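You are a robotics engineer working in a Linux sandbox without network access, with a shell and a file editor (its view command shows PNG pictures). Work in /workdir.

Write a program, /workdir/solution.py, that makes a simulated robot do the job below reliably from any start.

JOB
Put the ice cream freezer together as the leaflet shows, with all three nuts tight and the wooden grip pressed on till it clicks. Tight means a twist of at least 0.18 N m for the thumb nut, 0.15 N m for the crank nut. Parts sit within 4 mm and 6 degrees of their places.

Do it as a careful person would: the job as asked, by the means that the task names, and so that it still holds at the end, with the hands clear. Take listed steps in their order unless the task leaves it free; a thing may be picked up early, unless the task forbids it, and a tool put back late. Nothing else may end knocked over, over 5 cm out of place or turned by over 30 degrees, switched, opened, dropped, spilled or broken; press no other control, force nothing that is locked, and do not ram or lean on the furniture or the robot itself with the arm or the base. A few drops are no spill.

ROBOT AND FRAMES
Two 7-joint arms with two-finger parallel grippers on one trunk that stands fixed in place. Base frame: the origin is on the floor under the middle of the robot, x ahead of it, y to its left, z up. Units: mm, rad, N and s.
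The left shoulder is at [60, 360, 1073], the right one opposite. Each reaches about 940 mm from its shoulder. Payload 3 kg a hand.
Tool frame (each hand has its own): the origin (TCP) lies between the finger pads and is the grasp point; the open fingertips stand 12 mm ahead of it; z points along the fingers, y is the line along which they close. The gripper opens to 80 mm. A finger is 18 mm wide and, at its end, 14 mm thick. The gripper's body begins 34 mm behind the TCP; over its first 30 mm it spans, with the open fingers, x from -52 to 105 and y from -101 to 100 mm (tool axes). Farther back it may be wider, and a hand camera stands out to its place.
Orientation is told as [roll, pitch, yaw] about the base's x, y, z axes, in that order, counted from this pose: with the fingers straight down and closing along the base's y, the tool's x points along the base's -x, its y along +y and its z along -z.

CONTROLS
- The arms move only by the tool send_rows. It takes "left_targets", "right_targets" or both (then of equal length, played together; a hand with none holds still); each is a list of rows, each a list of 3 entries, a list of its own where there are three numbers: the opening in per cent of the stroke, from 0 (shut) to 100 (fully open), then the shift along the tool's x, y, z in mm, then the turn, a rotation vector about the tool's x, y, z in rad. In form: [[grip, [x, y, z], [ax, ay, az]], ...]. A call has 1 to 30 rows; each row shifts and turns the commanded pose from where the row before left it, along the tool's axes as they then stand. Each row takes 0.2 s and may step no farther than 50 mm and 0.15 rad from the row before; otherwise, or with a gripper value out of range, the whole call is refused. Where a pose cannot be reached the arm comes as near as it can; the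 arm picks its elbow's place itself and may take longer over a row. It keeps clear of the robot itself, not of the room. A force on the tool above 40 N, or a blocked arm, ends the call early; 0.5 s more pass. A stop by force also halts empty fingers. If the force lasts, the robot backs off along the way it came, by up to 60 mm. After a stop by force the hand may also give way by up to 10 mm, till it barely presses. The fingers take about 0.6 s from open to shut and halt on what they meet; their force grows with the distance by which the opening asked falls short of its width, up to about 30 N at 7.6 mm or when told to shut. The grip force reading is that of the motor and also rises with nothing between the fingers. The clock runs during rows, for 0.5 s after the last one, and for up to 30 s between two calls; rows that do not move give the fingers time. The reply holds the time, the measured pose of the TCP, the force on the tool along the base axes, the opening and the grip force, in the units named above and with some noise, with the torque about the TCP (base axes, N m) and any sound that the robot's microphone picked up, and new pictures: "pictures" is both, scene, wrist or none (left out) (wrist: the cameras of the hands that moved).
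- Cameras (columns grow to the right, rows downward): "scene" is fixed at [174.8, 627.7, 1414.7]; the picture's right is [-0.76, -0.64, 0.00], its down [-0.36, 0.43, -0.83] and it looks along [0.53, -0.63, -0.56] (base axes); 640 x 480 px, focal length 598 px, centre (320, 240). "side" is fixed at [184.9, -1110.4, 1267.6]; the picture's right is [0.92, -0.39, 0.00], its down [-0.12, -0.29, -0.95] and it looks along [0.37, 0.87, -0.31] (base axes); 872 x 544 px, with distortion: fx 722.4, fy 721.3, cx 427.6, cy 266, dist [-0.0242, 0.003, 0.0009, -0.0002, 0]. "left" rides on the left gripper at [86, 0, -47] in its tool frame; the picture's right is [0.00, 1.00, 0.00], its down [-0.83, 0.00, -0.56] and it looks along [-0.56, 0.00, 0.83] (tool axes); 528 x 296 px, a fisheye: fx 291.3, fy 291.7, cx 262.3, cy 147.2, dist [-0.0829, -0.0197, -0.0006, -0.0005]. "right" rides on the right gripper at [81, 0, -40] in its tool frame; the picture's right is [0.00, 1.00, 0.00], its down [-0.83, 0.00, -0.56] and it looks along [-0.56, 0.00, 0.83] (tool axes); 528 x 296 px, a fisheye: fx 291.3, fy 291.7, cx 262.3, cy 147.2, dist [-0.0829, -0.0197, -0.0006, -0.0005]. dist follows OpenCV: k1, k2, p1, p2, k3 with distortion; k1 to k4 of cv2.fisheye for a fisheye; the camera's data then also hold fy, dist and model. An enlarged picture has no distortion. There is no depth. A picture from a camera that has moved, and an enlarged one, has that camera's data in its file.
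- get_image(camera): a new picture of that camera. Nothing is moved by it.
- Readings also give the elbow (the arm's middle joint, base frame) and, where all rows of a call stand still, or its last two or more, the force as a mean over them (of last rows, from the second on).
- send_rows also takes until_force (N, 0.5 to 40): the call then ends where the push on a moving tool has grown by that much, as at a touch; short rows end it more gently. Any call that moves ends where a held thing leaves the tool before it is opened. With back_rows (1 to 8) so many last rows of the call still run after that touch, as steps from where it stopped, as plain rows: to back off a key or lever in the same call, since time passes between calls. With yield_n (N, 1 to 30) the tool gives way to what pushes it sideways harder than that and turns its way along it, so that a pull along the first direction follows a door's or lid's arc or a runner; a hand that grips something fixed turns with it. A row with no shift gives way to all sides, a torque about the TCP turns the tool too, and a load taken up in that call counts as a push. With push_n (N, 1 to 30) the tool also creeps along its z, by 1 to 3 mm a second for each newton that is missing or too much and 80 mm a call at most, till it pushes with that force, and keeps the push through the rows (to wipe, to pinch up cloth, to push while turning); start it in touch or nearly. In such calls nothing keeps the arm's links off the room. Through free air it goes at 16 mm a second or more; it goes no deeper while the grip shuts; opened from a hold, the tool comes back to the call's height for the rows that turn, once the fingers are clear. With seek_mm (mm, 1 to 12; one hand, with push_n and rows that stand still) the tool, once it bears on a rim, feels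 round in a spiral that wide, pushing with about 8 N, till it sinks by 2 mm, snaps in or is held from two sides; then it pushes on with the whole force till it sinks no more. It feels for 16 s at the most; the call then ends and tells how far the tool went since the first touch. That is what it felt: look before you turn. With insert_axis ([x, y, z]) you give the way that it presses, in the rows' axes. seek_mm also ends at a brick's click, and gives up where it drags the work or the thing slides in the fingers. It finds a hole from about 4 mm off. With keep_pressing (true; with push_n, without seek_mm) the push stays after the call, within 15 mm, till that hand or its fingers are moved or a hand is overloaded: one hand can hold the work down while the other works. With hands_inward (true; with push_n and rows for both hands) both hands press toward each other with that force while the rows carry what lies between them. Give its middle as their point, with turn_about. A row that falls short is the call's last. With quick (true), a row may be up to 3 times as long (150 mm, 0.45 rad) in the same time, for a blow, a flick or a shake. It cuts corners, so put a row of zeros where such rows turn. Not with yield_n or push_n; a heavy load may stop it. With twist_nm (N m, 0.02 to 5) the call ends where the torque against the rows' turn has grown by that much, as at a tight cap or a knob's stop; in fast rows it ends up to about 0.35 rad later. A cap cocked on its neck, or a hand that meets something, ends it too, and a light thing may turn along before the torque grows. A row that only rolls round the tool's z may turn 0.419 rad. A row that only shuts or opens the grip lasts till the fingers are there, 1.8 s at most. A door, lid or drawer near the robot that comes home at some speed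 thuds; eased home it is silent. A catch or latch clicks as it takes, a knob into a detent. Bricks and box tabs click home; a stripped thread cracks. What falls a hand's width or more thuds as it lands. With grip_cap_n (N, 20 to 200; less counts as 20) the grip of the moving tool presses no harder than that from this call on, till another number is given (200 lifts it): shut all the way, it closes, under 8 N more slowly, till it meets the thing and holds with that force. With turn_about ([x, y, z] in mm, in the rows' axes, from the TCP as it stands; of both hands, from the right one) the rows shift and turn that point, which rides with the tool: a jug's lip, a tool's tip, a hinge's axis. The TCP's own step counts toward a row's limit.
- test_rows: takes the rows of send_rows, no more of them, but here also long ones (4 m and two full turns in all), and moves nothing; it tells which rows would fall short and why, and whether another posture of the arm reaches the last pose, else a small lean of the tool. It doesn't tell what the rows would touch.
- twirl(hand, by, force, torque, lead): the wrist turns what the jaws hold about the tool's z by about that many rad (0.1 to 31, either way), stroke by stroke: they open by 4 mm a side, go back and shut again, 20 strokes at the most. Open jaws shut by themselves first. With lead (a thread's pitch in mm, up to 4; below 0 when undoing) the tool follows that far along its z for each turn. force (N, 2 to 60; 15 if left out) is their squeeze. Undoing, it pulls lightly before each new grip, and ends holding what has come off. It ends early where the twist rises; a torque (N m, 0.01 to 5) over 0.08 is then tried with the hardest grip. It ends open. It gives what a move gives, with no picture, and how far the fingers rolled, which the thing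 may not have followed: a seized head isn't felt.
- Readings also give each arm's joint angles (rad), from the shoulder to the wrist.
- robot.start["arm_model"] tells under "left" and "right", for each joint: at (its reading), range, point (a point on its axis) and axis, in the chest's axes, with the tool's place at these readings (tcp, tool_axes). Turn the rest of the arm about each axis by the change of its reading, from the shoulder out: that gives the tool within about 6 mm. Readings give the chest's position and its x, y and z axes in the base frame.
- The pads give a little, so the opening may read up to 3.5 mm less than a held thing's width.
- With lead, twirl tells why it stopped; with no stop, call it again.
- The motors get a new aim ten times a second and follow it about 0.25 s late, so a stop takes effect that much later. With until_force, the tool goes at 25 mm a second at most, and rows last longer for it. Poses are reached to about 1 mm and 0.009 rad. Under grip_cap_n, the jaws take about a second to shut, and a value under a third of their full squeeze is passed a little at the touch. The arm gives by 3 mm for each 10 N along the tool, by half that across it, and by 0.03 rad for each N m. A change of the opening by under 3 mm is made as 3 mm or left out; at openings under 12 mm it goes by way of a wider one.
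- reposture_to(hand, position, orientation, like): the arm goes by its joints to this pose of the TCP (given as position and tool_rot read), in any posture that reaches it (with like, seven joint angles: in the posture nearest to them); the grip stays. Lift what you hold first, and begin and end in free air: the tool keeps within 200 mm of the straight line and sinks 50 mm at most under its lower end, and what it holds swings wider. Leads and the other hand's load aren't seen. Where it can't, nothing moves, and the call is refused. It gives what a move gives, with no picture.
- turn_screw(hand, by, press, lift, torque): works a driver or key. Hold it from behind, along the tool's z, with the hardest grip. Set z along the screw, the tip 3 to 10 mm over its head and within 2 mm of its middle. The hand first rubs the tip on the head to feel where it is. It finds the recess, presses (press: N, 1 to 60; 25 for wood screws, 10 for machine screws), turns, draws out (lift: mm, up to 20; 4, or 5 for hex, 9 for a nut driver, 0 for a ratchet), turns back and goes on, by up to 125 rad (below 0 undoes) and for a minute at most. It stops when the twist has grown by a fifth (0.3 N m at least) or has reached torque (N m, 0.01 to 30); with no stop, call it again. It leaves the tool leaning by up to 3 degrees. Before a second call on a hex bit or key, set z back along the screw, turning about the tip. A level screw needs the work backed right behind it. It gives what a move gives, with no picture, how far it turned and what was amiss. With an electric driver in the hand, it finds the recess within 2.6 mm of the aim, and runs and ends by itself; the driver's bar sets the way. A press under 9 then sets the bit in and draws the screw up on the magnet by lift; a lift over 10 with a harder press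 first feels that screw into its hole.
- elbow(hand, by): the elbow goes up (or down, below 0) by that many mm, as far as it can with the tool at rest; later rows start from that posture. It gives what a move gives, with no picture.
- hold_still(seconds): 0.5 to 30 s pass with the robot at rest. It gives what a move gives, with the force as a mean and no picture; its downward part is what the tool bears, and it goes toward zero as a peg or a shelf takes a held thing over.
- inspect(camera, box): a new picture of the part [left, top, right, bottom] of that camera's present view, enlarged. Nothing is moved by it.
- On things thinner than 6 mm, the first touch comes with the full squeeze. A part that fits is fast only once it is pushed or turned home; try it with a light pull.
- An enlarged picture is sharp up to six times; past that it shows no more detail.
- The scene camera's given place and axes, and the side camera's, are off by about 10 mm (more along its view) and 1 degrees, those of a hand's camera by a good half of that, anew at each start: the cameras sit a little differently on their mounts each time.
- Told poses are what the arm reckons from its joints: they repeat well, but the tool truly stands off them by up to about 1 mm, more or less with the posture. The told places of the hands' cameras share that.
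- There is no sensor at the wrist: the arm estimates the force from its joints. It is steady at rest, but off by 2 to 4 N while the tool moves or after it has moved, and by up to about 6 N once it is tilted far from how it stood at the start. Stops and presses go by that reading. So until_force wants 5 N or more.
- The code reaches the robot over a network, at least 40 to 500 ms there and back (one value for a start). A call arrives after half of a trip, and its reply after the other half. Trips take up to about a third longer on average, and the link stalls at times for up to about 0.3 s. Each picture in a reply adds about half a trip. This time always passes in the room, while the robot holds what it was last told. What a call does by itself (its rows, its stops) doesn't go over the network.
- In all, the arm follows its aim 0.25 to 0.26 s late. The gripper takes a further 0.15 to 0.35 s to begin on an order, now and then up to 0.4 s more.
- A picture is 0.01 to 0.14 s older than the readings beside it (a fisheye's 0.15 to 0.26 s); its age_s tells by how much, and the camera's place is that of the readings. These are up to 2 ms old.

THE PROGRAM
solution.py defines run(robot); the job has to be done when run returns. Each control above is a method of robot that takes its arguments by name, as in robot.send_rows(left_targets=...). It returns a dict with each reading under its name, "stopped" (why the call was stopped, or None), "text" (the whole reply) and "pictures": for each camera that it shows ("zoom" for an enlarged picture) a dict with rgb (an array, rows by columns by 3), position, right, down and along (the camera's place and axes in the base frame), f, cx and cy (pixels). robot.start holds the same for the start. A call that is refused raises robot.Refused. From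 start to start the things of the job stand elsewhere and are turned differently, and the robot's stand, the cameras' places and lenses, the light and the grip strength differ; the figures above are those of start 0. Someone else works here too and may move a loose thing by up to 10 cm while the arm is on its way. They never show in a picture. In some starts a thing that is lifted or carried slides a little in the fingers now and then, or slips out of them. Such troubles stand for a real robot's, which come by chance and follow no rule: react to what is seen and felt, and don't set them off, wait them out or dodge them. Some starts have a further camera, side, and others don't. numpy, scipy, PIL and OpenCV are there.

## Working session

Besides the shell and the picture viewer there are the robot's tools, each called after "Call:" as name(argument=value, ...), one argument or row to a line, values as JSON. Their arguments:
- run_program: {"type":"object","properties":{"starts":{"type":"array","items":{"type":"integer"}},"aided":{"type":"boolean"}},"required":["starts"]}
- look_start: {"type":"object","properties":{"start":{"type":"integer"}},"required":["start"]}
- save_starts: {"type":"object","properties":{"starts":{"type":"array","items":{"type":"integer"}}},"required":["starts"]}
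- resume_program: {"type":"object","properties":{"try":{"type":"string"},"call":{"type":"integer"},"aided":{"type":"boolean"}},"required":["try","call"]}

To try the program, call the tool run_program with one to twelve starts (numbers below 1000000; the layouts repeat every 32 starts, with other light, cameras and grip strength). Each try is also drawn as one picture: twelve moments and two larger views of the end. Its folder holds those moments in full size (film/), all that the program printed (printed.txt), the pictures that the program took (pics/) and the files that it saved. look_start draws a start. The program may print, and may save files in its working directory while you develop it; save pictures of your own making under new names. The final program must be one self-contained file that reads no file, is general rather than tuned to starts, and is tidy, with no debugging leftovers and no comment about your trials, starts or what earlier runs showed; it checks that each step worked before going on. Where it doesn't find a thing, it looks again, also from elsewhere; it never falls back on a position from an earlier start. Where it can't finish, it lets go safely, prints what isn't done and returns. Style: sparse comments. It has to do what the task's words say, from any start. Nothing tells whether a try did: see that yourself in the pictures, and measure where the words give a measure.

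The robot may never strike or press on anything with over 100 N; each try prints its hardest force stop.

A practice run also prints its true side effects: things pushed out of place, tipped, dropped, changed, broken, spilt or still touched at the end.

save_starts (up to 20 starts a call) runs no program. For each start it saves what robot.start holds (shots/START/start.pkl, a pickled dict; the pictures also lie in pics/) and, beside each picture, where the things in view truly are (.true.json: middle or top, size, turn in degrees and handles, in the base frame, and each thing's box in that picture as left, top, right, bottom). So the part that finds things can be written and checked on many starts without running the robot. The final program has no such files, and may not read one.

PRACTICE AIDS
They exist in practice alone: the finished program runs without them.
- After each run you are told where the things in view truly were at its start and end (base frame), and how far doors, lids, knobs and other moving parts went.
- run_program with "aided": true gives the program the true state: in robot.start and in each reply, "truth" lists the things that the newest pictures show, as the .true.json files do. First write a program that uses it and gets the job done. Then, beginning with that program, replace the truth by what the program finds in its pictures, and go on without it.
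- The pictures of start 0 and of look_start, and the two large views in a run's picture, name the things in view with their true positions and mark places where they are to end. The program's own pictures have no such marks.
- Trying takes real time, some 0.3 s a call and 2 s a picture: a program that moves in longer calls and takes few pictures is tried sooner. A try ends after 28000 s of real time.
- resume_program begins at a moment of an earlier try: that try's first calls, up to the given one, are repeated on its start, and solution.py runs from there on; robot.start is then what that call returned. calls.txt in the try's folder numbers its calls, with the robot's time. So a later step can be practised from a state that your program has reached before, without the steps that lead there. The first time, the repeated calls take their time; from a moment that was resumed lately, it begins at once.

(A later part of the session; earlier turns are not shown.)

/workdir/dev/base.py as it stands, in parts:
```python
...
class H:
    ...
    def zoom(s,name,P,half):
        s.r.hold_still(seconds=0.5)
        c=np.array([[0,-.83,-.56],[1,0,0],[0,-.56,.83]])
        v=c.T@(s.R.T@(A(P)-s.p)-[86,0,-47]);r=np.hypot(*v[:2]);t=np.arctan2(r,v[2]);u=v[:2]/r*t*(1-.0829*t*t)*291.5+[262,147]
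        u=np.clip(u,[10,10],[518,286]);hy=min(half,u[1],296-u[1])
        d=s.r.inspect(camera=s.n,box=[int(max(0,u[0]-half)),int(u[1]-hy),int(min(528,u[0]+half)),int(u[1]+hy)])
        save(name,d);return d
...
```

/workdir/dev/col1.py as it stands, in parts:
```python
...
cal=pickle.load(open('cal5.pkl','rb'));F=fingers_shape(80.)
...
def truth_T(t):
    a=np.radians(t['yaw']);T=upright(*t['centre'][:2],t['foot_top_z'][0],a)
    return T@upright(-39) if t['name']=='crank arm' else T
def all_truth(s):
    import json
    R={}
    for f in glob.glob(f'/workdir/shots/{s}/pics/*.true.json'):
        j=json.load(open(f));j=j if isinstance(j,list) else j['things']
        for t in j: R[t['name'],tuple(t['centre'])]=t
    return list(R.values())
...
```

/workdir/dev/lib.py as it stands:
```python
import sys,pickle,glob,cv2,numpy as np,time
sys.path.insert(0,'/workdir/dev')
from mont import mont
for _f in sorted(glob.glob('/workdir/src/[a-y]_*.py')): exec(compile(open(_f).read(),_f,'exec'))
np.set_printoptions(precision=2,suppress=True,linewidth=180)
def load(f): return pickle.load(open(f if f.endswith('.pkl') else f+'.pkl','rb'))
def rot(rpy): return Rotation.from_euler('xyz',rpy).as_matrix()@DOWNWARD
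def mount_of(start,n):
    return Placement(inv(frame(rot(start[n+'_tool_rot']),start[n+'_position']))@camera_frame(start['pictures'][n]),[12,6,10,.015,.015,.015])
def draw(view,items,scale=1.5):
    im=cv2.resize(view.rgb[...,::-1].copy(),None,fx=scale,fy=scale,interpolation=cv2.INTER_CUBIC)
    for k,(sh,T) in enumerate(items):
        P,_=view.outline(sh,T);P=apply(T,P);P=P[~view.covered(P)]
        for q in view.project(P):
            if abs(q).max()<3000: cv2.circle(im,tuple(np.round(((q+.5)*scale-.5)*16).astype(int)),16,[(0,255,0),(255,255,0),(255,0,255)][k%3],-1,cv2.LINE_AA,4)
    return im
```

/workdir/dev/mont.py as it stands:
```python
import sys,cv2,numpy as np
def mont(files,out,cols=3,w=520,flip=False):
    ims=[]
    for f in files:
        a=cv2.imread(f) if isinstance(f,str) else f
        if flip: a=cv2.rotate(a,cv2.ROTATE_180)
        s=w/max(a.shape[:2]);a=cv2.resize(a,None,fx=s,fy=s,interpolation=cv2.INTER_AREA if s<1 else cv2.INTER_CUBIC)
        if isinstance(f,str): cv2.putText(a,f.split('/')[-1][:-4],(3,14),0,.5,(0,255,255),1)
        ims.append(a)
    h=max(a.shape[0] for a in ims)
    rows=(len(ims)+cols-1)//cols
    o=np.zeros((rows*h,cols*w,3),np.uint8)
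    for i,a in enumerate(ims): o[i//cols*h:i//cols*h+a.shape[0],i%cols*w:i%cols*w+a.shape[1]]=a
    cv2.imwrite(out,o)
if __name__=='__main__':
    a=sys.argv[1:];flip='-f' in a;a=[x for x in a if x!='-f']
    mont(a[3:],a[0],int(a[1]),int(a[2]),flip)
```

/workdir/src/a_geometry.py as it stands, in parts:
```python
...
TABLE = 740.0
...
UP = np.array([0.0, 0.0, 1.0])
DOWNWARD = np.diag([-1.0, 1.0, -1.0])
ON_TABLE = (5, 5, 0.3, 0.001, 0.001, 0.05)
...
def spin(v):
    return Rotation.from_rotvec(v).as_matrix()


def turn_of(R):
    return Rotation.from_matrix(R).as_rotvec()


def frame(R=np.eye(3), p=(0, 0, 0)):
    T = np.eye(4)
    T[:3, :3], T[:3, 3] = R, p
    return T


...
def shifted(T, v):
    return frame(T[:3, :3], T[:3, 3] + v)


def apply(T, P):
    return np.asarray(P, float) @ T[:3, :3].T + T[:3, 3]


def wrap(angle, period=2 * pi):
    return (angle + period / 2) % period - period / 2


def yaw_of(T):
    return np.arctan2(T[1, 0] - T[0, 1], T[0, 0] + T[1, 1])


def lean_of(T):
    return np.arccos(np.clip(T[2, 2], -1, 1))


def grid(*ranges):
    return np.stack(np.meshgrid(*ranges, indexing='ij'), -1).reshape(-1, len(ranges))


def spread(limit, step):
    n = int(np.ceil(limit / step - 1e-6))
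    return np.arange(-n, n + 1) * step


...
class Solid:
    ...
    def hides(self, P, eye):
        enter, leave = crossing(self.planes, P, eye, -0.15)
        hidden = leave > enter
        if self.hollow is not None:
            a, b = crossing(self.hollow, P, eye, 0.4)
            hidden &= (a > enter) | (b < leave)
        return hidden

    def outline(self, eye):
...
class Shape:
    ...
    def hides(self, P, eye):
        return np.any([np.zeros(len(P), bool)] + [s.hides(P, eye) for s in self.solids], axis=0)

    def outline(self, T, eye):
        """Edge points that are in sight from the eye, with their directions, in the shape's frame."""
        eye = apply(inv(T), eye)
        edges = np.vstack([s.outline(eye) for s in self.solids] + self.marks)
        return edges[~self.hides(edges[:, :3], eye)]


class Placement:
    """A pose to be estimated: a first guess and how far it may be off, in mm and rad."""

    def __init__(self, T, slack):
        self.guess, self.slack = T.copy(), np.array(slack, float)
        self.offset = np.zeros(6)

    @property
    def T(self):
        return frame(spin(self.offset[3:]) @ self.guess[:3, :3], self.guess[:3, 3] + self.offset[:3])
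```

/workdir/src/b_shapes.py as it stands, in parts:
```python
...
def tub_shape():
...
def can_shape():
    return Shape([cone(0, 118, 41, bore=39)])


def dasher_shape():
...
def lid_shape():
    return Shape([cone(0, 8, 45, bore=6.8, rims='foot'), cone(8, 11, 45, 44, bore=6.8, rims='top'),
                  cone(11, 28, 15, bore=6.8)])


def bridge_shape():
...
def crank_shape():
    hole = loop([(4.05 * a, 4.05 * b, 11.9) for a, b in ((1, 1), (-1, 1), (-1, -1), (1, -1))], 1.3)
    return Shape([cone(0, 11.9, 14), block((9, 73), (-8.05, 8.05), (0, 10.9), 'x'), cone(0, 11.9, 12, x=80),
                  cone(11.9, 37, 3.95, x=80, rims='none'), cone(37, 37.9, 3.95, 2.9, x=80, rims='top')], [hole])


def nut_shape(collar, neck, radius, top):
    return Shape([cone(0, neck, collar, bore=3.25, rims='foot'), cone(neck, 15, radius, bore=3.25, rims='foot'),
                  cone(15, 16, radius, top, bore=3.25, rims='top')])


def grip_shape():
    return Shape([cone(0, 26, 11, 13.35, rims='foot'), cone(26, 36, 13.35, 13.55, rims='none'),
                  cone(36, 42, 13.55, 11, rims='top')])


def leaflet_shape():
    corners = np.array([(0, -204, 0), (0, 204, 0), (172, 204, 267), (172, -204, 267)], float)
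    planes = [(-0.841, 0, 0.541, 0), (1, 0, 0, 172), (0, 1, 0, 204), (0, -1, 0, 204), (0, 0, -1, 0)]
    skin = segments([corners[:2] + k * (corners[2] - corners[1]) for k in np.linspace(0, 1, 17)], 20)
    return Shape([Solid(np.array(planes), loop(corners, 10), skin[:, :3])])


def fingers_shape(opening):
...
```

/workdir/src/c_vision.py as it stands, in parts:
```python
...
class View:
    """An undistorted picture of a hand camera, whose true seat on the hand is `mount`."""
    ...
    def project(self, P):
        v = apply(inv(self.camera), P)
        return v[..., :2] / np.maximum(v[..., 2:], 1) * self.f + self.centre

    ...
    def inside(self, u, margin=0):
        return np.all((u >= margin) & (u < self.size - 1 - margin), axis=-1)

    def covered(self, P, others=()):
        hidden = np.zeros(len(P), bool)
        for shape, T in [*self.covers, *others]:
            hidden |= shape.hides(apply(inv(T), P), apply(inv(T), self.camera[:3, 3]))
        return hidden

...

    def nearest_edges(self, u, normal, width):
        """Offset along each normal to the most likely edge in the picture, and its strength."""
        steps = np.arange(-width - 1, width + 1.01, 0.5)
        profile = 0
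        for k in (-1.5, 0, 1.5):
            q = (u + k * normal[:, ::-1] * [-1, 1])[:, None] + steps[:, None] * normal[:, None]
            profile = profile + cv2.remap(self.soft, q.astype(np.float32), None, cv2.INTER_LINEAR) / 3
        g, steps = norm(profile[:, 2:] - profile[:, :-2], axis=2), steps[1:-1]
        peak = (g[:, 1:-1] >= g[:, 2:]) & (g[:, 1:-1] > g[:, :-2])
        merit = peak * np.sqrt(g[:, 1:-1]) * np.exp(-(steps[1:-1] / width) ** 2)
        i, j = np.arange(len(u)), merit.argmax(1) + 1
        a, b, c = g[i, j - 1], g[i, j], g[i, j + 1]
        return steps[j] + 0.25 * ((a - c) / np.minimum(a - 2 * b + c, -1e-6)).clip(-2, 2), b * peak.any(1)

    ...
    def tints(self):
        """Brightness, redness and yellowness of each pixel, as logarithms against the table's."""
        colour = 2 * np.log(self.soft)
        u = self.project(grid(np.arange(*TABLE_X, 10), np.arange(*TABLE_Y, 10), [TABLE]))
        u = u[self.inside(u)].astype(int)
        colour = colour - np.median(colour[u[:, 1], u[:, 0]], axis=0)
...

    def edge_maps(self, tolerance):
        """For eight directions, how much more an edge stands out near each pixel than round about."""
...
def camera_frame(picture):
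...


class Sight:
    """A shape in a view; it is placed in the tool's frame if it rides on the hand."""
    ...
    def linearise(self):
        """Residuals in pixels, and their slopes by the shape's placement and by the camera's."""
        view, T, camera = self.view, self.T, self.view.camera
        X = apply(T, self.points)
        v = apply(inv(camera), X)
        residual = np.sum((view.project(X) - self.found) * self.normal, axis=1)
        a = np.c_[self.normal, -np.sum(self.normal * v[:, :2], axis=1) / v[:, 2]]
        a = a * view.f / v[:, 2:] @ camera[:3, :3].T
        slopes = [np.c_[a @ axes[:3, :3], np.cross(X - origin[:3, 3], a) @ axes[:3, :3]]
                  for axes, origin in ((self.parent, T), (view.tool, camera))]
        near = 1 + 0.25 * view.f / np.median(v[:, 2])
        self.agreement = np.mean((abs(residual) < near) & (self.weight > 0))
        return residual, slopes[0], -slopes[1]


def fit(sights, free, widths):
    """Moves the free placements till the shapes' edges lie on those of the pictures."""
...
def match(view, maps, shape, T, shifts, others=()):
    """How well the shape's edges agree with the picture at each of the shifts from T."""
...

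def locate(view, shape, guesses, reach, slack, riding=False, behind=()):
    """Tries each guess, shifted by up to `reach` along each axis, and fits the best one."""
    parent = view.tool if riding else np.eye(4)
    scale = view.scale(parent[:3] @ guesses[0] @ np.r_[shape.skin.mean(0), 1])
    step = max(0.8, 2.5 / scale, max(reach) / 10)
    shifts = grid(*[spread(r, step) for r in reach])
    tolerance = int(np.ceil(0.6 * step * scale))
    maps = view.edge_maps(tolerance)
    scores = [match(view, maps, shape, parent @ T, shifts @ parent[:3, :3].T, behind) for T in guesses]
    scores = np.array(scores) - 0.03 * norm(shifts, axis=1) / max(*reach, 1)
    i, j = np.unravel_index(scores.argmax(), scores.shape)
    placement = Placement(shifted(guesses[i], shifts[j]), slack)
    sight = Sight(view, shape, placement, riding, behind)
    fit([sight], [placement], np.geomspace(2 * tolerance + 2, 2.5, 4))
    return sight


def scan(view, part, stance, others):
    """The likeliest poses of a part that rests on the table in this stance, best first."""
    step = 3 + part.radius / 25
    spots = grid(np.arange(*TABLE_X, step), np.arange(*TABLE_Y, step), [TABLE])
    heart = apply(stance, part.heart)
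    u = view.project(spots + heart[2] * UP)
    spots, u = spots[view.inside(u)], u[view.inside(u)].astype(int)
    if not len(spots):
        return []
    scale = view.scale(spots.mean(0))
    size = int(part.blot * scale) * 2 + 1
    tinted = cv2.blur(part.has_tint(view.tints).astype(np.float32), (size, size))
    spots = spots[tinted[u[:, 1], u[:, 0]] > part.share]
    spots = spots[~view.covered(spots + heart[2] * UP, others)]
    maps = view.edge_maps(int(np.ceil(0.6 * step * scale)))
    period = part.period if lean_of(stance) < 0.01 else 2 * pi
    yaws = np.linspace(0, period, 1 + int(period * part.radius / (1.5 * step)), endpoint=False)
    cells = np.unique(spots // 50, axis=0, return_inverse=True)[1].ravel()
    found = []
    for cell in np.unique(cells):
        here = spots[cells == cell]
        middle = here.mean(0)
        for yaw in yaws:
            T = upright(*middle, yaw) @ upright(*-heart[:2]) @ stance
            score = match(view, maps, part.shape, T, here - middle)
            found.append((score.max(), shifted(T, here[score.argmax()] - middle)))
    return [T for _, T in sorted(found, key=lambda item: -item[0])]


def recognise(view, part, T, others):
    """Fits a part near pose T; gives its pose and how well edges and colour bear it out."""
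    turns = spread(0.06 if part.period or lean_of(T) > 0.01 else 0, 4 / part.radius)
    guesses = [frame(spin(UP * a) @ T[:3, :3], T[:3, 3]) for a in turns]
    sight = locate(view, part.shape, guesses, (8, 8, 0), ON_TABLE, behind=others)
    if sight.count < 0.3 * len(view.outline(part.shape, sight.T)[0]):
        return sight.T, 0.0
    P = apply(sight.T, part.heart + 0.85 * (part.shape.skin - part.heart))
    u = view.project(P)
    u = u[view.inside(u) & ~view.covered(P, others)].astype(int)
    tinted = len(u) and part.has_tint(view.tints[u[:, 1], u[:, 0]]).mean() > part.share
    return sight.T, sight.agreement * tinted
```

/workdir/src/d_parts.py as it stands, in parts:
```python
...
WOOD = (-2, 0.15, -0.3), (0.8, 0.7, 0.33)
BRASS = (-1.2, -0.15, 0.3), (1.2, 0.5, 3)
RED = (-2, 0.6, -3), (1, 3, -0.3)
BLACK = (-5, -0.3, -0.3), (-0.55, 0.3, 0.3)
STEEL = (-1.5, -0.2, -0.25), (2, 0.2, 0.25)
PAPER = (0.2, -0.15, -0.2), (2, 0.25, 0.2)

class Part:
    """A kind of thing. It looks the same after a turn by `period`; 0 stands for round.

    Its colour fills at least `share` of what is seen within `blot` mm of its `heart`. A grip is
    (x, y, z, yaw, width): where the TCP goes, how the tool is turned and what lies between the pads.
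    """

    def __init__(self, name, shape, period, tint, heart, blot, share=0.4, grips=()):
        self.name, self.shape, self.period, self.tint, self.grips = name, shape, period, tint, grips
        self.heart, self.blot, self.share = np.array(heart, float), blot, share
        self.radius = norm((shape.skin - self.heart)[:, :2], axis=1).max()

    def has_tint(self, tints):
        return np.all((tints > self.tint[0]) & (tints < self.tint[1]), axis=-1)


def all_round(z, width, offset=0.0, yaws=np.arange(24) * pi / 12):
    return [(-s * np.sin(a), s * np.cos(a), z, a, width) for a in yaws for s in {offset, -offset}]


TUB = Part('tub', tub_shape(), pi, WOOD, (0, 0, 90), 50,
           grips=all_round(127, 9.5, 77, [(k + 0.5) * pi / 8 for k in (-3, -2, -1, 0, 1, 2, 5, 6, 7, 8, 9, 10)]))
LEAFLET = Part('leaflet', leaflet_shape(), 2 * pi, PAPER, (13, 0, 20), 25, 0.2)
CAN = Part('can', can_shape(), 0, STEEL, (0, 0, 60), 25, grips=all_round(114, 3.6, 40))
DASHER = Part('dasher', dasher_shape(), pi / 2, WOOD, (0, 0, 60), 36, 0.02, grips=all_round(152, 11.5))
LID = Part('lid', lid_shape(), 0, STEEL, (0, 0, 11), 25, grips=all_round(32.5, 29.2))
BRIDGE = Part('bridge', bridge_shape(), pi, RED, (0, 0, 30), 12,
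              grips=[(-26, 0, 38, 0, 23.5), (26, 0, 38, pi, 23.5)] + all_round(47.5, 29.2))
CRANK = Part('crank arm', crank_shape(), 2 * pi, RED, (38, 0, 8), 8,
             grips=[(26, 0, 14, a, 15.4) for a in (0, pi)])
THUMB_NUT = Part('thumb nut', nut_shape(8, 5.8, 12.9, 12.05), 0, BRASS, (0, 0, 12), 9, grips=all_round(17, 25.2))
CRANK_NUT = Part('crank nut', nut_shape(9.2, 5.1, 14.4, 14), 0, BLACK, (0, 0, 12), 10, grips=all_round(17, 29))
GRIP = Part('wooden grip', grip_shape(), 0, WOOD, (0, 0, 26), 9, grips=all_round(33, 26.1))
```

```bash
cd /workdir; sed -n '/^def run/,$p' runs/014_start1/solution.py; python3 - <<'EOF'
import pickle
d=pickle.load(open('runs/014_start1/left_s0.pkl','rb'));print(list(d));z=d['pictures']['zoom'];print({k:(v.shape if k=='rgb' else v) for k,v in z.items()})
d=pickle.load(open('runs/014_start1/left_f0.pkl','rb'));z=d['pictures']['zoom'];print({k:(v.shape if k=='rgb' else v) for k,v in z.items() if k in('rgb','f','cx','cy')})
d=pickle.load(open('runs/014_start1/start.pkl','rb'));print(list(d));z=d['pictures']['left'];print({k:(v.shape if k=='rgb' else v) for k,v in z.items()}); print(d['arm_model']['left'])
import glob
for s in range(0,32,4):
    d=pickle.load(open(f'shots/{s}/start.pkl','rb'));print(s,d['left_position'],d['right_position'],d['left_tool_rot'],d['chest position'] if 'chest position' in d else '')
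EOF
sed -n '/^def run/,$p' runs/020_start0/solution.py | head -50
```

```text
def run(robot):
    L=H(robot,'left');R=H(robot,'right')
    pickle.dump(robot.start,open('start.pkl','wb'))
    t=[t for t in robot.start['truth'] if t['name']=='freezer tub'][0];c=A(t['centre'])+[0,0,40]
    for h in(L,R): save(h.n+'_f0',robot.inspect(camera=h.n,box=[90,230,434,296]))
    d=both(robot,L,R,[680,230,1080],pose(0,-.35),[680,-230,1080],pose(0,-.35))
    for h in(L,R):
        save(h.n+'_s0',robot.inspect(camera=h.n,box=[72,0,452,296]))
    for h in(L,R): save(h.n+'_f1',robot.inspect(camera=h.n,box=[90,230,434,296]))
    pickle.dump(d,open('survey.pkl','wb'))
    for h,s in((L,1),(R,-1)):
        for k,(p,Q) in enumerate([(c+[-70,30*s,170],pose(0)),(c+[-90,40*s,170],pose(-s*1.2,.15,0)),(c+[-110,10*s,170],pose(-s*2.6,.4,0))]):
            h.go(p,Q,quiet=True);h.zoom(f'{h.n}_t{k}',c,140)
        h.go([600,250*s,1080],pose(-s*1.2),quiet=True)
['stopped', 'text', '0.91 times; it has an f, cx and cy of its own', 'truth', 'pictures']
{'position': array([ 610.6,  230.6, 1153.3]), 'right': array([-1.0e-04,  1.0e+00, -1.6e-03]), 'down': array([9.686e-01, 5.000e-04, 2.489e-01]), 'along': array([ 0.2489, -0.0016, -0.9686]), 'f': 265.5, 'cx': 264.5, 'cy': 262.1, 'age_s': 0.225, 'rgb': (528, 528, 3)}
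{'f': 314.4, 'cx': 264.6, 'cy': 103.4, 'rgb': (528, 528, 3)}
['stopped', 'text', 'clock', 'left_position', 'left_tool_rot', 'left_contact_force', 'left_moment', 'left_opening', 'left_grip_force', 'left_joint angles', 'left_elbow', 'right_position', 'right_tool_rot', 'right_contact_force', 'right_moment', 'right_opening', 'right_grip_force', 'right_joint angles', 'right_elbow', 'chest position', 'chest axes', 'truth', 'pictures', 'arm_model']
{'position': array([ 511.7,  232.9, 1093.5]), 'right': array([-8.e-04,  1.e+00, -5.e-04]), 'down': array([0.8267, 0.0009, 0.5626]), 'along': array([ 0.5626,  0.    , -0.8267]), 'f': 291.3, 'cx': 262.3, 'cy': 147.2, 'fy': 291.7, 'dist': array([-0.0829, -0.0197, -0.0006, -0.0005]), 'model': 'fisheye', 'age_s': 0.227, 'rgb': (296, 528, 3)}
{'at': [0.14277, 0.04852, 0.08988, 2.07066, -0.00524, 1.02241, 0.23492], 'range': [[-2.86234, 2.86234], [-1.72788, 1.72788], [-2.86234, 2.86234], [0.10472, 3.03687], [-2.86234, 2.86234], [-0.57596, 3.12414], [-3.64774, 2.07694]], 'point': [[60.0, 360.0, 0.0], [60.0, 360.0, 0.0], [75.2, 357.8, 315.6], [155.4, 338.8, 311.6], [516.0, 252.8, 181.9], [516.0, 252.8, 181.9], [601.6, 232.3, 75.0]], 'axis': [[0.0, 0.0, -1.0], [0.1423, 0.9898, 0.0], [-0.048, 0.0069, -0.9988], [0.2306, 0.973, -0.0044], [-0.83, 0.199, 0.5211], [0.2333, 0.9724, 0.0002], [-0.0002, -0.0001, 1.0]], 'slides': [False, False, False, False, False, False, False], 'tcp': [601.6, 232.3, -25.0], 'tool_axes': [[-1.0, 0.0004, -0.0002], [0.0004, 1.0, 0.0001], [0.0002, 0.0001, -1.0]]}
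0 [636.7, 114.3, 1057.4] [514.0, -359.1, 1043.6] [0.0, 0.0, 0.0] [0.1, 0.1, 1073.0]
4 [577.7, 135.1, 1080.6] [488.2, -236.8, 1114.9] [0.0, 0.002, 0.002] [-0.1, -0.0, 1072.9]
8 [648.7, 142.9, 1132.2] [599.3, -341.8, 1081.6] [0.0, 0.0, 0.0] [-0.1, 0.1, 1073.1]
12 [663.9, 142.7, 1077.2] [578.9, -305.9, 1104.3] [0.0, 0.0, 0.0] [-0.1, 0.2, 1072.8]
16 [563.1, 212.0, 1073.7] [498.3, -265.3, 1030.7] [0.0, 0.0, -0.002] [0.1, -0.1, 1073.1]
20 [631.4, 283.4, 1071.7] [610.0, -233.8, 1088.5] [-0.002, 0.0, -0.002] [-0.1, 0.1, 1072.9]
24 [621.3, 257.2, 1071.5] [527.5, -228.3, 1107.3] [0.0, 0.0, -0.002] [-0.0, 0.0, 1073.0]
28 [572.4, 239.9, 1081.6] [544.0, -202.7, 1102.6] [0.002, 0.0, 0.0] [-0.1, -0.0, 1073.2]
def run(robot):
    L=H(robot,'left');R=H(robot,'right')
    R.grip(0);Q=R.R;p=A([620,15.3,0])
    R.fine(p+[0,0,995],Q);R.go(p+[0,0,982],Q,until_force=6)
    for k in range(10):
        d=R.call('send_rows',right_targets=[[0,[0,0,.75],Z]]*2+[[0,Z,Z]]*2)
        T=truth(robot);print('   ',*[(T[n]['centre'],T[n]['tilt'],T[n]['foot_top_z']) for n in('wooden grip','crank arm','freezer tub')])
        if 'click' in d['text']: print(d['text'],[k for k in d if k not in robot.start]);break
        if d['right_contact_force'][2]>28: break
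    R.by([0,0,20]);R.grip(50);R.go(p+[0,0,963],Q);R.grip(0)
    for k in range(3):
        d=R.call('send_rows',right_targets=[[0,[0,0,-.5],Z]]*2+[[0,Z,Z]]*2)
    truth(robot,['wooden grip','crank arm','freezer tub'])
    R.grip(60);R.by([0,0,80])
    truth(robot,['wooden grip','crank arm','freezer tub'])
```

```bash
cd /workdir; python3 - <<'EOF'
import re
def sub(f,a,b):
    s=open(f).read();assert s.count(a)==1,(f,a,s.count(a));open(f,'w').write(s.replace(a,b))
g='src/a_geometry.py'
sub(g,'''    """A pose to be estimated: a first guess and how far it may be off, in mm and rad."""

    def __init__(self, T, slack):
        self.guess, self.slack = T.copy(), np.array(slack, float)
        self.offset = np.zeros(6)

    @property
    def T(self):
        return frame(spin(self.offset[3:]) @ self.guess[:3, :3], self.guess[:3, 3] + self.offset[:3])
''','''    """A pose to be estimated: a first guess, and how far it may be shifted and turned about a pivot."""

    def __init__(self, T, slack, pivot=None):
        self.guess, self.slack = T.copy(), np.array(slack, float)
        self.pivot = np.array(T[:3, 3] if pivot is None else pivot, float)
        self.offset = np.zeros(6)

    @property
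    def T(self):
        return frame(spin(self.offset[3:]), self.pivot + self.offset[:3]) @ shifted(self.guess, -self.pivot)
''')
sub(g,'''def apply(T, P):''','''def raised(T, height):
    return shifted(T, UP * max(0, height - T[2, 3]))


def tool_pose(p, yaw=0.0, tilt=0.0):
    """Fingers down, closing across the heading `yaw` and leaning toward it by `tilt`."""
    return frame(spin(UP * yaw) @ spin([0, -tilt, 0]) @ DOWNWARD, p)


def apply(T, P):''')
sub(g,'''def grid(*ranges):''','''def off_way(P, a, b):
    """How far the points lie from the way from a to b, seen from above."""
    P, way = P[..., :2] - a[:2], b[:2] - a[:2]
    return norm(P - (P @ way / (way @ way + 1e-9)).clip(0, 1)[..., None] * way, axis=-1)


def grid(*ranges):''')
v='src/c_vision.py'
sub(v,'''        slopes = [np.c_[a @ axes[:3, :3], np.cross(X - origin[:3, 3], a) @ axes[:3, :3]]
                  for axes, origin in ((self.parent, T), (view.tool, camera))]
''','''        slopes = [np.c_[a @ base[:3, :3], np.cross(X - apply(base, p.pivot + p.offset[:3]), a) @ base[:3, :3]]
                  for base, p in ((self.parent, self.placement), (view.tool, view.mount))]
''')
sub(v,'''def locate(view, shape, guesses, reach, slack, riding=False, behind=()):
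    """Tries each guess, shifted by up to `reach` along each axis, and fits the best one."""
    parent = view.tool if riding else np.eye(4)
    scale = view.scale(parent[:3] @ guesses[0] @ np.r_[shape.skin.mean(0), 1])
    step = max(0.8, 2.5 / scale, max(reach) / 10)
    shifts = grid(*[spread(r, step) for r in reach])
    tolerance = int(np.ceil(0.6 * step * scale))
    maps = view.edge_maps(tolerance)
    scores = [match(view, maps, shape, parent @ T, shifts @ parent[:3, :3].T, behind) for T in guesses]
    scores = np.array(scores) - 0.03 * norm(shifts, axis=1) / max(*reach, 1)
    i, j = np.unravel_index(scores.argmax(), scores.shape)
    placement = Placement(shifted(guesses[i], shifts[j]), slack)
    sight = Sight(view, shape, placement, riding, behind)
    fit([sight], [placement], np.geomspace(2 * tolerance + 2, 2.5, 4))
    return sight
''','''def locate(views, shape, T, pivot, reach, turns, slack, riding=False, behind=()):
    """Searches round pose T, by shifts up to `reach` and the turns about the pivot, and fits the best.

    Gives the pose, and the share of the edges in sight that the pictures bear out.
    """
    parents = [view.tool if riding else np.eye(4) for view in views]
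    scale = max(view.scale(apply(parent, pivot)) for view, parent in zip(views, parents))
    step = max(0.8, 2.5 / scale, max(reach) / 10)
    shifts = grid(*[spread(r, step) for r in reach])
    tolerance = int(np.ceil(0.6 * step * scale))
    guesses = [frame(spin(turn), pivot) @ shifted(T, -pivot) for turn in turns]
    scores = -0.03 * norm(shifts, axis=1) / max(reach) - 0.1 * norm(turns, axis=1)[:, None]
    for view, parent in zip(views, parents):
        maps = view.edge_maps(tolerance)
        scores += [match(view, maps, shape, parent @ G, shifts @ parent[:3, :3].T, behind) for G in guesses]
    i, j = np.unravel_index(scores.argmax(), scores.shape)
    placement = Placement(T, slack, pivot)
    placement.offset = np.r_[shifts[j], turns[i]]
    sights = [Sight(view, shape, placement, riding, behind) for view in views]
    fit(sights, [placement], np.geomspace(2 * tolerance + 2, 2.5, 4))
    count = sum(sight.count for sight in sights)
    return placement.T, sum(sight.count * sight.agreement for sight in sights) / max(count, 12)
''')
sub(v,'''    period = part.period if lean_of(stance) < 0.01 else 2 * pi
    yaws = np.linspace(0, period, 1 + int(period * part.radius / (1.5 * step)), endpoint=False)
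''','''    span = part.period if lean_of(stance) < 0.01 else 2 * pi
    yaws = spread(span / 2, 1.5 * step / part.radius)
''')
s=open(v).read();i=s.index('def recognise');open(v,'w').write(s[:i]+'''def recognise(view, part, T, others):
    """Fits a part near pose T; gives its pose and how well edges and colour bear it out."""
    turns = spread(0.06 if part.period or lean_of(T) > 0.3 else 0, 4 / part.radius)[:, None] * UP
    T, agreement = locate([view], part.shape, T, apply(T, part.heart), (8, 8, 0), turns, ON_TABLE, behind=others)
    P = apply(T, part.heart + 0.85 * (part.shape.skin - part.heart))
    u = view.project(P)
    u = u[view.inside(u) & ~view.covered(P, others)].astype(int)
    tinted = len(u) and part.has_tint(view.tints[u[:, 1], u[:, 0]]).mean() > part.share
    return T, agreement * tinted * min(1, view.shown(part.shape, T, others) / part.least_shown)


''')
sub(v,'''    def nearest_edges(self''','''    def shown(self, shape, T, others):
        """The share of the shape's edges that nothing else hides."""
        P = apply(T, self.outline(shape, T)[0])
        return np.mean(self.inside(self.project(P), 4) & ~self.covered(P, others))

    def nearest_edges(self''')
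d='src/d_parts.py'
s=open(d).read();i=s.index('class Part');open(d,'w').write(s[:i]+'''class Part:
    """A kind of thing. It looks the same after a turn by `period`; 0 stands for round.

    Its colour fills at least `share` of what is seen within `blot` mm of its `heart`.
    """

    def __init__(self, name, shape, period, tint, heart, blot, holds, share=0.4, least_shown=0.6):
        self.name, self.shape, self.period, self.tint, self.holds = name, shape, period, tint, holds
        self.heart, self.blot, self.share, self.least_shown = np.array(heart, float), blot, share, least_shown
        self.radius = norm((shape.skin - self.heart)[:, :2], axis=1).max()

    def has_tint(self, tints):
        return np.all((tints > self.tint[0]) & (tints < self.tint[1]), axis=-1)


class Hold:
    """A pose of the tool in a part's frame, and the width between the pads. A firm one is fit for mounting."""

    def __init__(self, p, yaw, tilt, width, firm=True):
        self.T, self.tilt, self.width, self.firm = tool_pose(p, yaw, tilt), abs(tilt), width, firm
        self.opening = width + 16


COMPASS = np.arange(24) * pi / 12
TILTS = 0, 0.3, -0.3, 0.55, -0.55


def all_round(z, width, offset=0.0, yaws=COMPASS, tilts=TILTS, firm=True):
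    return [Hold((-s * np.sin(a), s * np.cos(a), z), a, tilt, width, firm)
            for a in yaws for s in {offset, -offset} for tilt in tilts]


def across(x, z, width, yaws):
    return [Hold((x, 0, z), a, tilt, width) for a in yaws for tilt in (0, 0.3, -0.3)]


STAVES = [(k + 0.5) * pi / 8 + half for k in range(-3, 3) for half in (0, pi)]
TUB = Part('tub', tub_shape(), pi, WOOD, (0, 0, 90), 50, all_round(127, 9.5, 77, STAVES, [0]), least_shown=0.3)
LEAFLET = Part('leaflet', leaflet_shape(), 0.8, PAPER, (13, 0, 20), 25, [], 0.2, 0.25)
CAN = Part('can', can_shape(), 0, STEEL, (0, 0, 60), 25, all_round(113, 3.6, 40))
DASHER = Part('dasher', dasher_shape(), pi / 2, STEEL, (0, 0, 60), 36, all_round(151, 11.5))
LID = Part('lid', lid_shape(), 0, STEEL, (0, 0, 11), 25, all_round(32, 29.2))
BRIDGE = Part('bridge', bridge_shape(), pi, RED, (0, 0, 30), 12,
              across(-26, 38, 23.5, [0]) + across(26, 38, 23.5, [pi]) + all_round(47, 29.2, firm=False))
CRANK = Part('crank arm', crank_shape(), 2 * pi, RED, (38, 0, 8), 8, across(26, 14.5, 15.4, [0, pi]))
THUMB_NUT = Part('thumb nut', nut_shape(8, 5.8, 12.9, 12.05), 0, BRASS, (0, 0, 12), 9, all_round(17, 25.2))
CRANK_NUT = Part('crank nut', nut_shape(9.2, 5.1, 14.4, 14), 0, BLACK, (0, 0, 12), 10, all_round(17, 29))
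GRIP = Part('wooden grip', grip_shape(), 0, WOOD, (0, 0, 26), 9, all_round(33, 26.1))


class Thing:
    """A part in the room. `seat` is its place in the tub's frame, once it is mounted."""

    def __init__(self, part):
        self.part, self.T, self.seat, self.lost = part, None, None, True

    @property
    def skin(self):
        return apply(self.T, self.part.shape.skin)

    @property
    def heart(self):
        return apply(self.T, self.part.heart)


''')
EOF
cat > src/e_hand.py <<'EOF'
# ---------------------------------------------------------------- hands

class Trouble(Exception):
    """A step did not work out."""


class Link:
    """The robot, with its latest readings and all that it has heard."""

    def __init__(self, robot):
        self.robot, self.readings, self.heard = robot, dict(robot.start), ''

    def call(self, control, **arguments):
        reply = getattr(self.robot, control)(**arguments)
        self.readings.update(reply)
        self.heard += str(reply.get('heard', ''))
        return reply


def finger_boxes(opening):
    gap = opening / 2
    return np.array([[(-9, gap, -6), (9, gap + 15, 12)], [(-9, -gap - 15, -6), (9, -gap, 12)],
                     [(-10, gap + 8, -36), (10, gap + 26, -6)], [(-10, -gap - 26, -36), (10, -gap - 8, -6)]])


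BODY_BOXES = np.array([[(-22, -101, -50), (22, 101, -34)], [(-33, -101, -105), (33, 101, -50)],
                       [(30, -16, -110), (106, 16, -34)], [(-53, -30, -92), (-32, 30, -54)],
                       [(-70, -70, -150), (70, 70, -105)]])


def box_distance(boxes, T, P):
    P = apply(inv(T), P)[:, None]
    return norm(np.maximum(boxes[:, 0] - P, P - boxes[:, 1]).clip(0), axis=2).min(initial=99)


def sag(T, opening):
    """How far the lowest point of the hand lies under the TCP."""
    boxes = np.vstack([finger_boxes(opening), BODY_BOXES])
    return -(boxes * T[2, :3]).min(1).sum(1).min()


class Hand:
    def __init__(self, link, name):
        self.link, self.name, self.side = link, name, 1 if name == 'right' else -1
        self.shoulder = np.array(link.readings['chest position']) + [60, -360 * self.side, 0]
        self.lens = link.readings['pictures'][name]
        self.mount = Placement(inv(self.T) @ camera_frame(self.lens), [12, 6, 10, 0.008, 0.008, 0.008])
        self.jaws, self.still = 80.0, True
        self.load = self.hold = self.carried = None

    def reading(self, name):
        return np.array(self.link.readings[f'{self.name}_{name}'], float)

    @property
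    def T(self):
        R = Rotation.from_euler('xyz', self.reading('tool_rot')).as_matrix()
        return frame(R @ DOWNWARD, self.reading('position'))

    def coordinates(self, T):
        """Position, swing off the vertical, and the yaw on the branch that the wrist can take."""
        R = T[:3, :3] @ DOWNWARD
        yaw, middle = yaw_of(R), self.easy_yaw(T)
        return np.r_[T[:3, 3], turn_of(R @ spin(-yaw * UP)), middle + wrap(yaw - middle)]

    def easy_yaw(self, T):
        x, y, _ = T[:3, 3] - self.shoulder
        return np.arctan2(y, x) + self.side * pi / 4

    def wrist(self, T):
        axis = T[:3, 2]
        flange = T[:3, 3] - 207 * axis
        inward = np.cross(axis, np.cross(self.shoulder - flange, axis))
        return flange + 88 * inward / norm(inward)

    def strain(self, T):
        """Zero for an easy pose, growing toward the limits of the arm and infinite past them."""
        stretch = norm(self.wrist(T) - self.shoulder)
        twist = abs(self.coordinates(T)[6] - self.easy_yaw(T))
        if stretch > 706 or twist > 2.55:
            return np.inf
        return max(0, stretch - 670) / 3 + 10 * max(0, twist - 1.8) + twist

    def clearance(self, T, opening, P, own=np.zeros((0, 3))):
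        """The room between the hand at pose T and the points; only the fingers may touch those of `own`."""
        if T[2, 3] - sag(T, opening) < TABLE + 1.5:
            return 0.0
        P = P[norm(P[:, :2] - T[:2, 3], axis=1) < 300]
        both = np.vstack([P, own])
        v = both - self.wrist(T)
        housing = np.hypot((norm(v[:, :2], axis=1) - 130).clip(0), (-60 - v[:, 2]).clip(0)).min(initial=99)
        return min(box_distance(finger_boxes(opening), T, P), box_distance(BODY_BOXES, T, both), housing)

    def send(self, steps, **options):
        """Plays steps given in the tool's frame; tells why they were stopped, if they were."""
        rows = [[self.jaws / 0.8, step[:3, 3].tolist(), turn_of(step[:3, :3]).tolist()] for step in steps]
        self.still = False
        for k in range(0, len(rows), 30):
            stop = self.link.call('send_rows', **{self.name + '_targets': rows[k:k + 30]}, **options)['stopped']
            if self.load and not self.holding:
                raise Trouble(f'the {self.load.part.name} slipped out of the fingers')
            if stop:
                return stop
        return None

    def steps(self, poses, pace):
        steps, last = [], self.T
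        for goal in poses:
            a = self.coordinates(last)
            way = self.coordinates(goal) - a
            n = 1 + int(max(norm(way[:3]) / pace, (norm(way[3:6]) + abs(way[6])) / 0.09))
            for t in np.arange(1, n + 1) / n:
                c = a + way * t * t * (3 - 2 * t)
                T = frame(spin(c[3:6]) @ spin(UP * c[6]) @ DOWNWARD, c[:3])
                steps.append(inv(last) @ T)
                last = T
        return steps

    def miss(self, T):
        step = inv(self.T) @ T
        return np.hypot(norm(step[:3, 3]), 70 * norm(turn_of(step[:3, :3])))

    def go(self, *poses, within=2.0, pace=30):
        for _ in range(4):
            stop = self.send(self.steps(poses, pace))
            if stop:
                raise Trouble(f'the {self.name} hand was {stop}')
            poses = poses[-1:]
            if self.miss(poses[0]) < within:
                return
        if self.miss(poses[0]) > within + 2:
            raise Trouble(f'the {self.name} hand falls short of its aim')

    def feel(self, T, force=7):
        """Goes slowly toward T; tells whether it touched something."""
        return bool(self.send(self.steps([T], 6), until_force=force))

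    def grip(self, opening):
        self.jaws = min(opening, 80)
        self.send([np.eye(4)])

    @property
    def holding(self):
        width = self.hold.width
        return max(1.5, width - 4) < self.reading('opening') < width + 3

    def rest(self):
        if not self.still:
            self.link.call('hold_still', seconds=0.5)
            self.still = True

    def view(self, box):
        self.rest()
        picture = self.link.call('inspect', camera=self.name, box=[int(v) for v in box])['pictures']['zoom']
        view = View(picture, self.mount)
        view.covers.append((fingers_shape(self.reading('opening'))[0], view.tool))
        return view

    def look(self, P, margin):
        """An enlarged view of the points. Enlargements are square, so a strip sets their size."""
        self.rest()
        v = apply(inv(self.T @ self.mount.T), P)
        u = (v[:, :2] / v[:, 2:].clip(20)).clip(-1.1, 1.1)
        middle = ((u.min(0) + u.max(0)) / 2).clip((-0.9, -0.5), (0.9, 0.5))
        half = max(0.15, abs(u - middle).max() + margin / v[:, 2].mean())
        u = middle + [(-half, -0.02), (half, 0.02)]
        r = norm(u, axis=1, keepdims=True) + 1e-9
        t, (k1, k2) = np.arctan(r), self.lens['dist'][:2]
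        u = u / r * t * (1 + k1 * t ** 2 + k2 * t ** 4) * self.lens['f'] + [self.lens['cx'], self.lens['cy']]
        rows, columns = self.lens['rgb'].shape[:2]
        row = np.clip(u[:, 1].mean(), 6, rows - 6)
        return self.view([max(u[0, 0], 0), row - 6, min(u[1, 0], columns), row + 6])

    def view_fingers(self):
        return self.view([90, 230, 434, 296])

    def find_camera(self, views):
        """Finds the camera's true seat from views of the open fingers; gives the sights that tie it down."""
        edges = fingers_shape(80)[1]
        shifts = grid(spread(14, 1), spread(14, 1), spread(40, 2)) @ self.mount.guess[:3, :3].T
        dark, bright = grid([9], [-47.5, -43, 43, 47.5], [-4, 7]), grid([9], [-52, 52], [-4, 1, 6])
        score = 0
        for view in views:
            score += match(view, view.edge_maps(2), edges, view.tool, -shifts @ view.tool[:3, :3].T)
            for P, sign in ((bright, 1), (dark, -1)):
                u = np.round(view.project(apply(view.tool, P - shifts[:, None]))).astype(int).clip(0, view.size - 1)
                score += sign * np.log(view.soft.mean(2))[u[..., 1], u[..., 0]].mean(1)
        self.mount.offset[:3] = shifts[score.argmax()]
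        sights = [Sight(view, edges, Placement(np.eye(4), np.zeros(6)), riding=True) for view in views]
        fit(sights, [self.mount], (6, 4, 3, 2.5))
        return sights


EOF
cd dev; cat > scan3.py <<'EOF'
from col1 import *
import sys
COV=F[0];out=[]
for s in (1,4,8,11,14,20,23,28):
    d=f'/workdir/runs/014_start{s}/';st=load(d+'start');TR=all_truth(s)
    for n in('left','right'):
        m=mount_of(st,n);m.offset=cal[s,n];v=View(load(d+f'{n}_s0')['pictures']['zoom'],m);v.covers=[(COV,v.tool)]
        others=[(TUB.shape,truth_T(t)) for t in TR if t['name']=='freezer tub'];t0=time.time()
        c=scan(v,LEAFLET,np.eye(4),others);r=[recognise(v,LEAFLET,T,others) for T in c[:5]]
        print(s,n,round(time.time()-t0),[(np.round([*T[:2,3],np.degrees(yaw_of(T))]).astype(int).tolist(),round(float(a),2)) for T,a in r])
        T=max(r,key=lambda x:x[1])[0];out.append(draw(v,[(LEAFLET.shape,T)],1))
mont(out,'/tmp/a.png',8,240)
EOF
python3 scan3.py
```

```text
1 left 2 [([538, 44, 0], 0.58), ([538, 84, 0], 0.54), ([538, -33, 0], 0.55), ([537, 110, 0], 0.5), ([538, -57, 0], 0.59)]
1 right 1 [([902, -169, -27], 0.35), ([537, -80, 0], 0.0), ([538, -485, 0], 0.48), ([902, -179, -25], 0.33), ([538, -485, 1], 0.49)]
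4 left 2 [([1005, 125, 22], 0.48), ([890, 105, 12], 0.32), ([521, 5, 9], 0.47), ([539, -44, 0], 0.51), ([886, 100, 15], 0.41)]
4 right 1 [([913, -222, -27], 0.51), ([925, -231, -24], 0.47), ([993, -71, -28], 0.4), ([984, -78, -10], 1.0), ([937, -201, -24], 0.41)]
8 left 2 [([991, 120, -17], 1.0), ([991, 119, -17], 0.95), ([989, 128, -23], 0.48), ([1041, 249, -20], 0.53), ([991, 119, -17], 1.0)]
8 right 1 [([535, -60, 1], 0.0), ([535, -45, 1], 0.0), ([537, -476, 0], 0.43), ([535, -47, 0], 0.0), ([537, -501, 0], 0.43)]
11 left 2 [([996, 156, -4], 0.62), ([997, 175, -4], 0.75), ([998, 171, -8], 0.71), ([1001, 218, -4], 0.66), ([996, 152, -4], 0.73)]
11 right 1 [([534, -44, 0], 0.0), ([534, -58, 0], 0.0), ([535, -107, 1], 0.51), ([536, -486, 0], 0.55), ([537, -511, 1], 0.44)]
14 left 2 [([1004, 111, 13], 0.68), ([1006, 115, 9], 1.0), ([1006, 115, 9], 1.0), ([537, 9, 0], 0.66), ([994, 193, 9], 0.64)]
14 right 1 [([537, -58, 0], 0.62), ([536, -30, 0], 0.0), ([537, -104, 1], 0.53), ([538, -487, 0], 0.48), ([537, -45, 0], 0.0)]
20 left 2 [([1057, 55, 14], 0.39), ([1042, 57, 9], 0.67), ([1050, 56, 12], 0.42), ([1039, 107, 11], 0.3), ([1070, 59, 21], 0.51)]
20 right 2 [([537, -63, 0], 0.0), ([537, -47, 0], 0.0), ([537, -473, 0], 0.45), ([537, -58, 0], 0.0), ([537, -47, 0], 0.0)]
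23 left 2 [([992, -6, 6], 0.67), ([536, 42, 0], 0.62), ([981, 11, 2], 0.71), ([536, -41, 0], 0.6), ([995, -2, 4], 0.84)]
23 right 1 [([537, -71, 1], 0.0), ([537, -45, 0], 0.0), ([1029, 7, -4], 0.56), ([1004, 0, 5], 0.73), ([1025, 5, -2], 0.61)]
28 left 2 [([537, 387, 0], 0.51), ([1067, 108, 6], 0.43), ([1068, 107, 7], 0.42), ([1070, 96, 11], 0.4), ([538, 79, 0], 0.52)]
28 right 1 [([535, -69, 0], 0.57), ([535, -36, 0], 0.6), ([535, -111, 0], 0.47), ([535, -177, 0], 0.45), ([536, -489, 0], 0.47)]
```

```bash
cd /workdir/dev; cat > scan4.py <<'EOF'
from lib import *
out=[]
for s in range(32):
    st=load(f'/workdir/shots/{s}/start');v=View(st['pictures']['scene'],Placement(np.eye(4),np.zeros(6)));t0=time.time()
    c=scan(v,LEAFLET,np.eye(4),[]);T=c[0]
    print(s,round(time.time()-t0),[np.round([*T[:2,3],np.degrees(yaw_of(T))]).astype(int).tolist() for T in c[:2]],end=' | ')
    im=v.rgb[...,::-1].copy();cv2.polylines(im,[v.project(apply(T,[(0,-204,0),(0,204,0),(172,204,267),(172,-204,267)])).astype(np.int32)],True,(0,0,255),3);out.append(im[:400,:440])
mont(out,'/tmp/a.png',8,220)
EOF
python3 scan4.py
```

```text
0 1 [[926, 110, 0], [926, 124, -4]] | 1 1 [[548, -411, 0], [913, -16, -18]] | 2 1 [[1017, -48, 9], [1017, -61, 9]] | 3 1 [[978, -32, -4], [1017, -20, 0]] | 4 1 [[965, -69, -13], [965, -70, -9]] | 5 1 [[939, -36, 13], [939, -35, 9]] | 6 1 [[978, -87, 9], [978, -88, 13]] | 7 1 [[887, -84, -4], [900, -71, -4]] | 8 1 [[979, 127, -18], [522, 176, 0]] | 9 2 [[965, -60, 4], [952, -74, 9]] | 10 1 [[548, -385, 0], [548, -346, 0]] | 11 1 [[965, 190, -4], [965, 191, -9]] | 12 1 [[952, -47, 4], [952, -46, 0]] | 13 1 [[965, 162, 4], [965, 149, 4]] | 14 1 [[1043, 160, 13], [1043, 135, 4]] | 15 1 [[561, -541, 0], [561, -398, 0]] | 16 1 [[535, -33, 0], [535, -85, 0]] | 17 1 [[978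, 73, -9], [965, 47, -9]] | 18 0 [[939, 55, 13], [952, 56, 9]] | 19 1 [[965, 94, 13], [966, 93, 18]] | 20 1 [[613, -541, 0], [613, -450, 0]] | 21 1 [[965, -59, 0], [965, -60, 4]] | 22 1 [[952, 122, 4], [966, -146, -18]] | 23 1 [[1004, 5, 4], [1017, -8, 4]] | 24 1 [[561, -306, 0], [574, -516, 4]] | 25 1 [[965, -85, 0], [561, 372, -4]] | 26 1 [[1017, 97, 0], [1004, 83, 4]] | 27 1 [[1082, 45, 0], [1082, 58, 0]] | 28 1 [[731, 569, -13], [718, 517, -13]] | 29 1 [[587, -554, 0], [587, -541, 0]] | 30 1 [[939, -8, 4], [952, 5, 4]] | 31 1 [[952, -98, 0], [952, -97, -4]] | 
```

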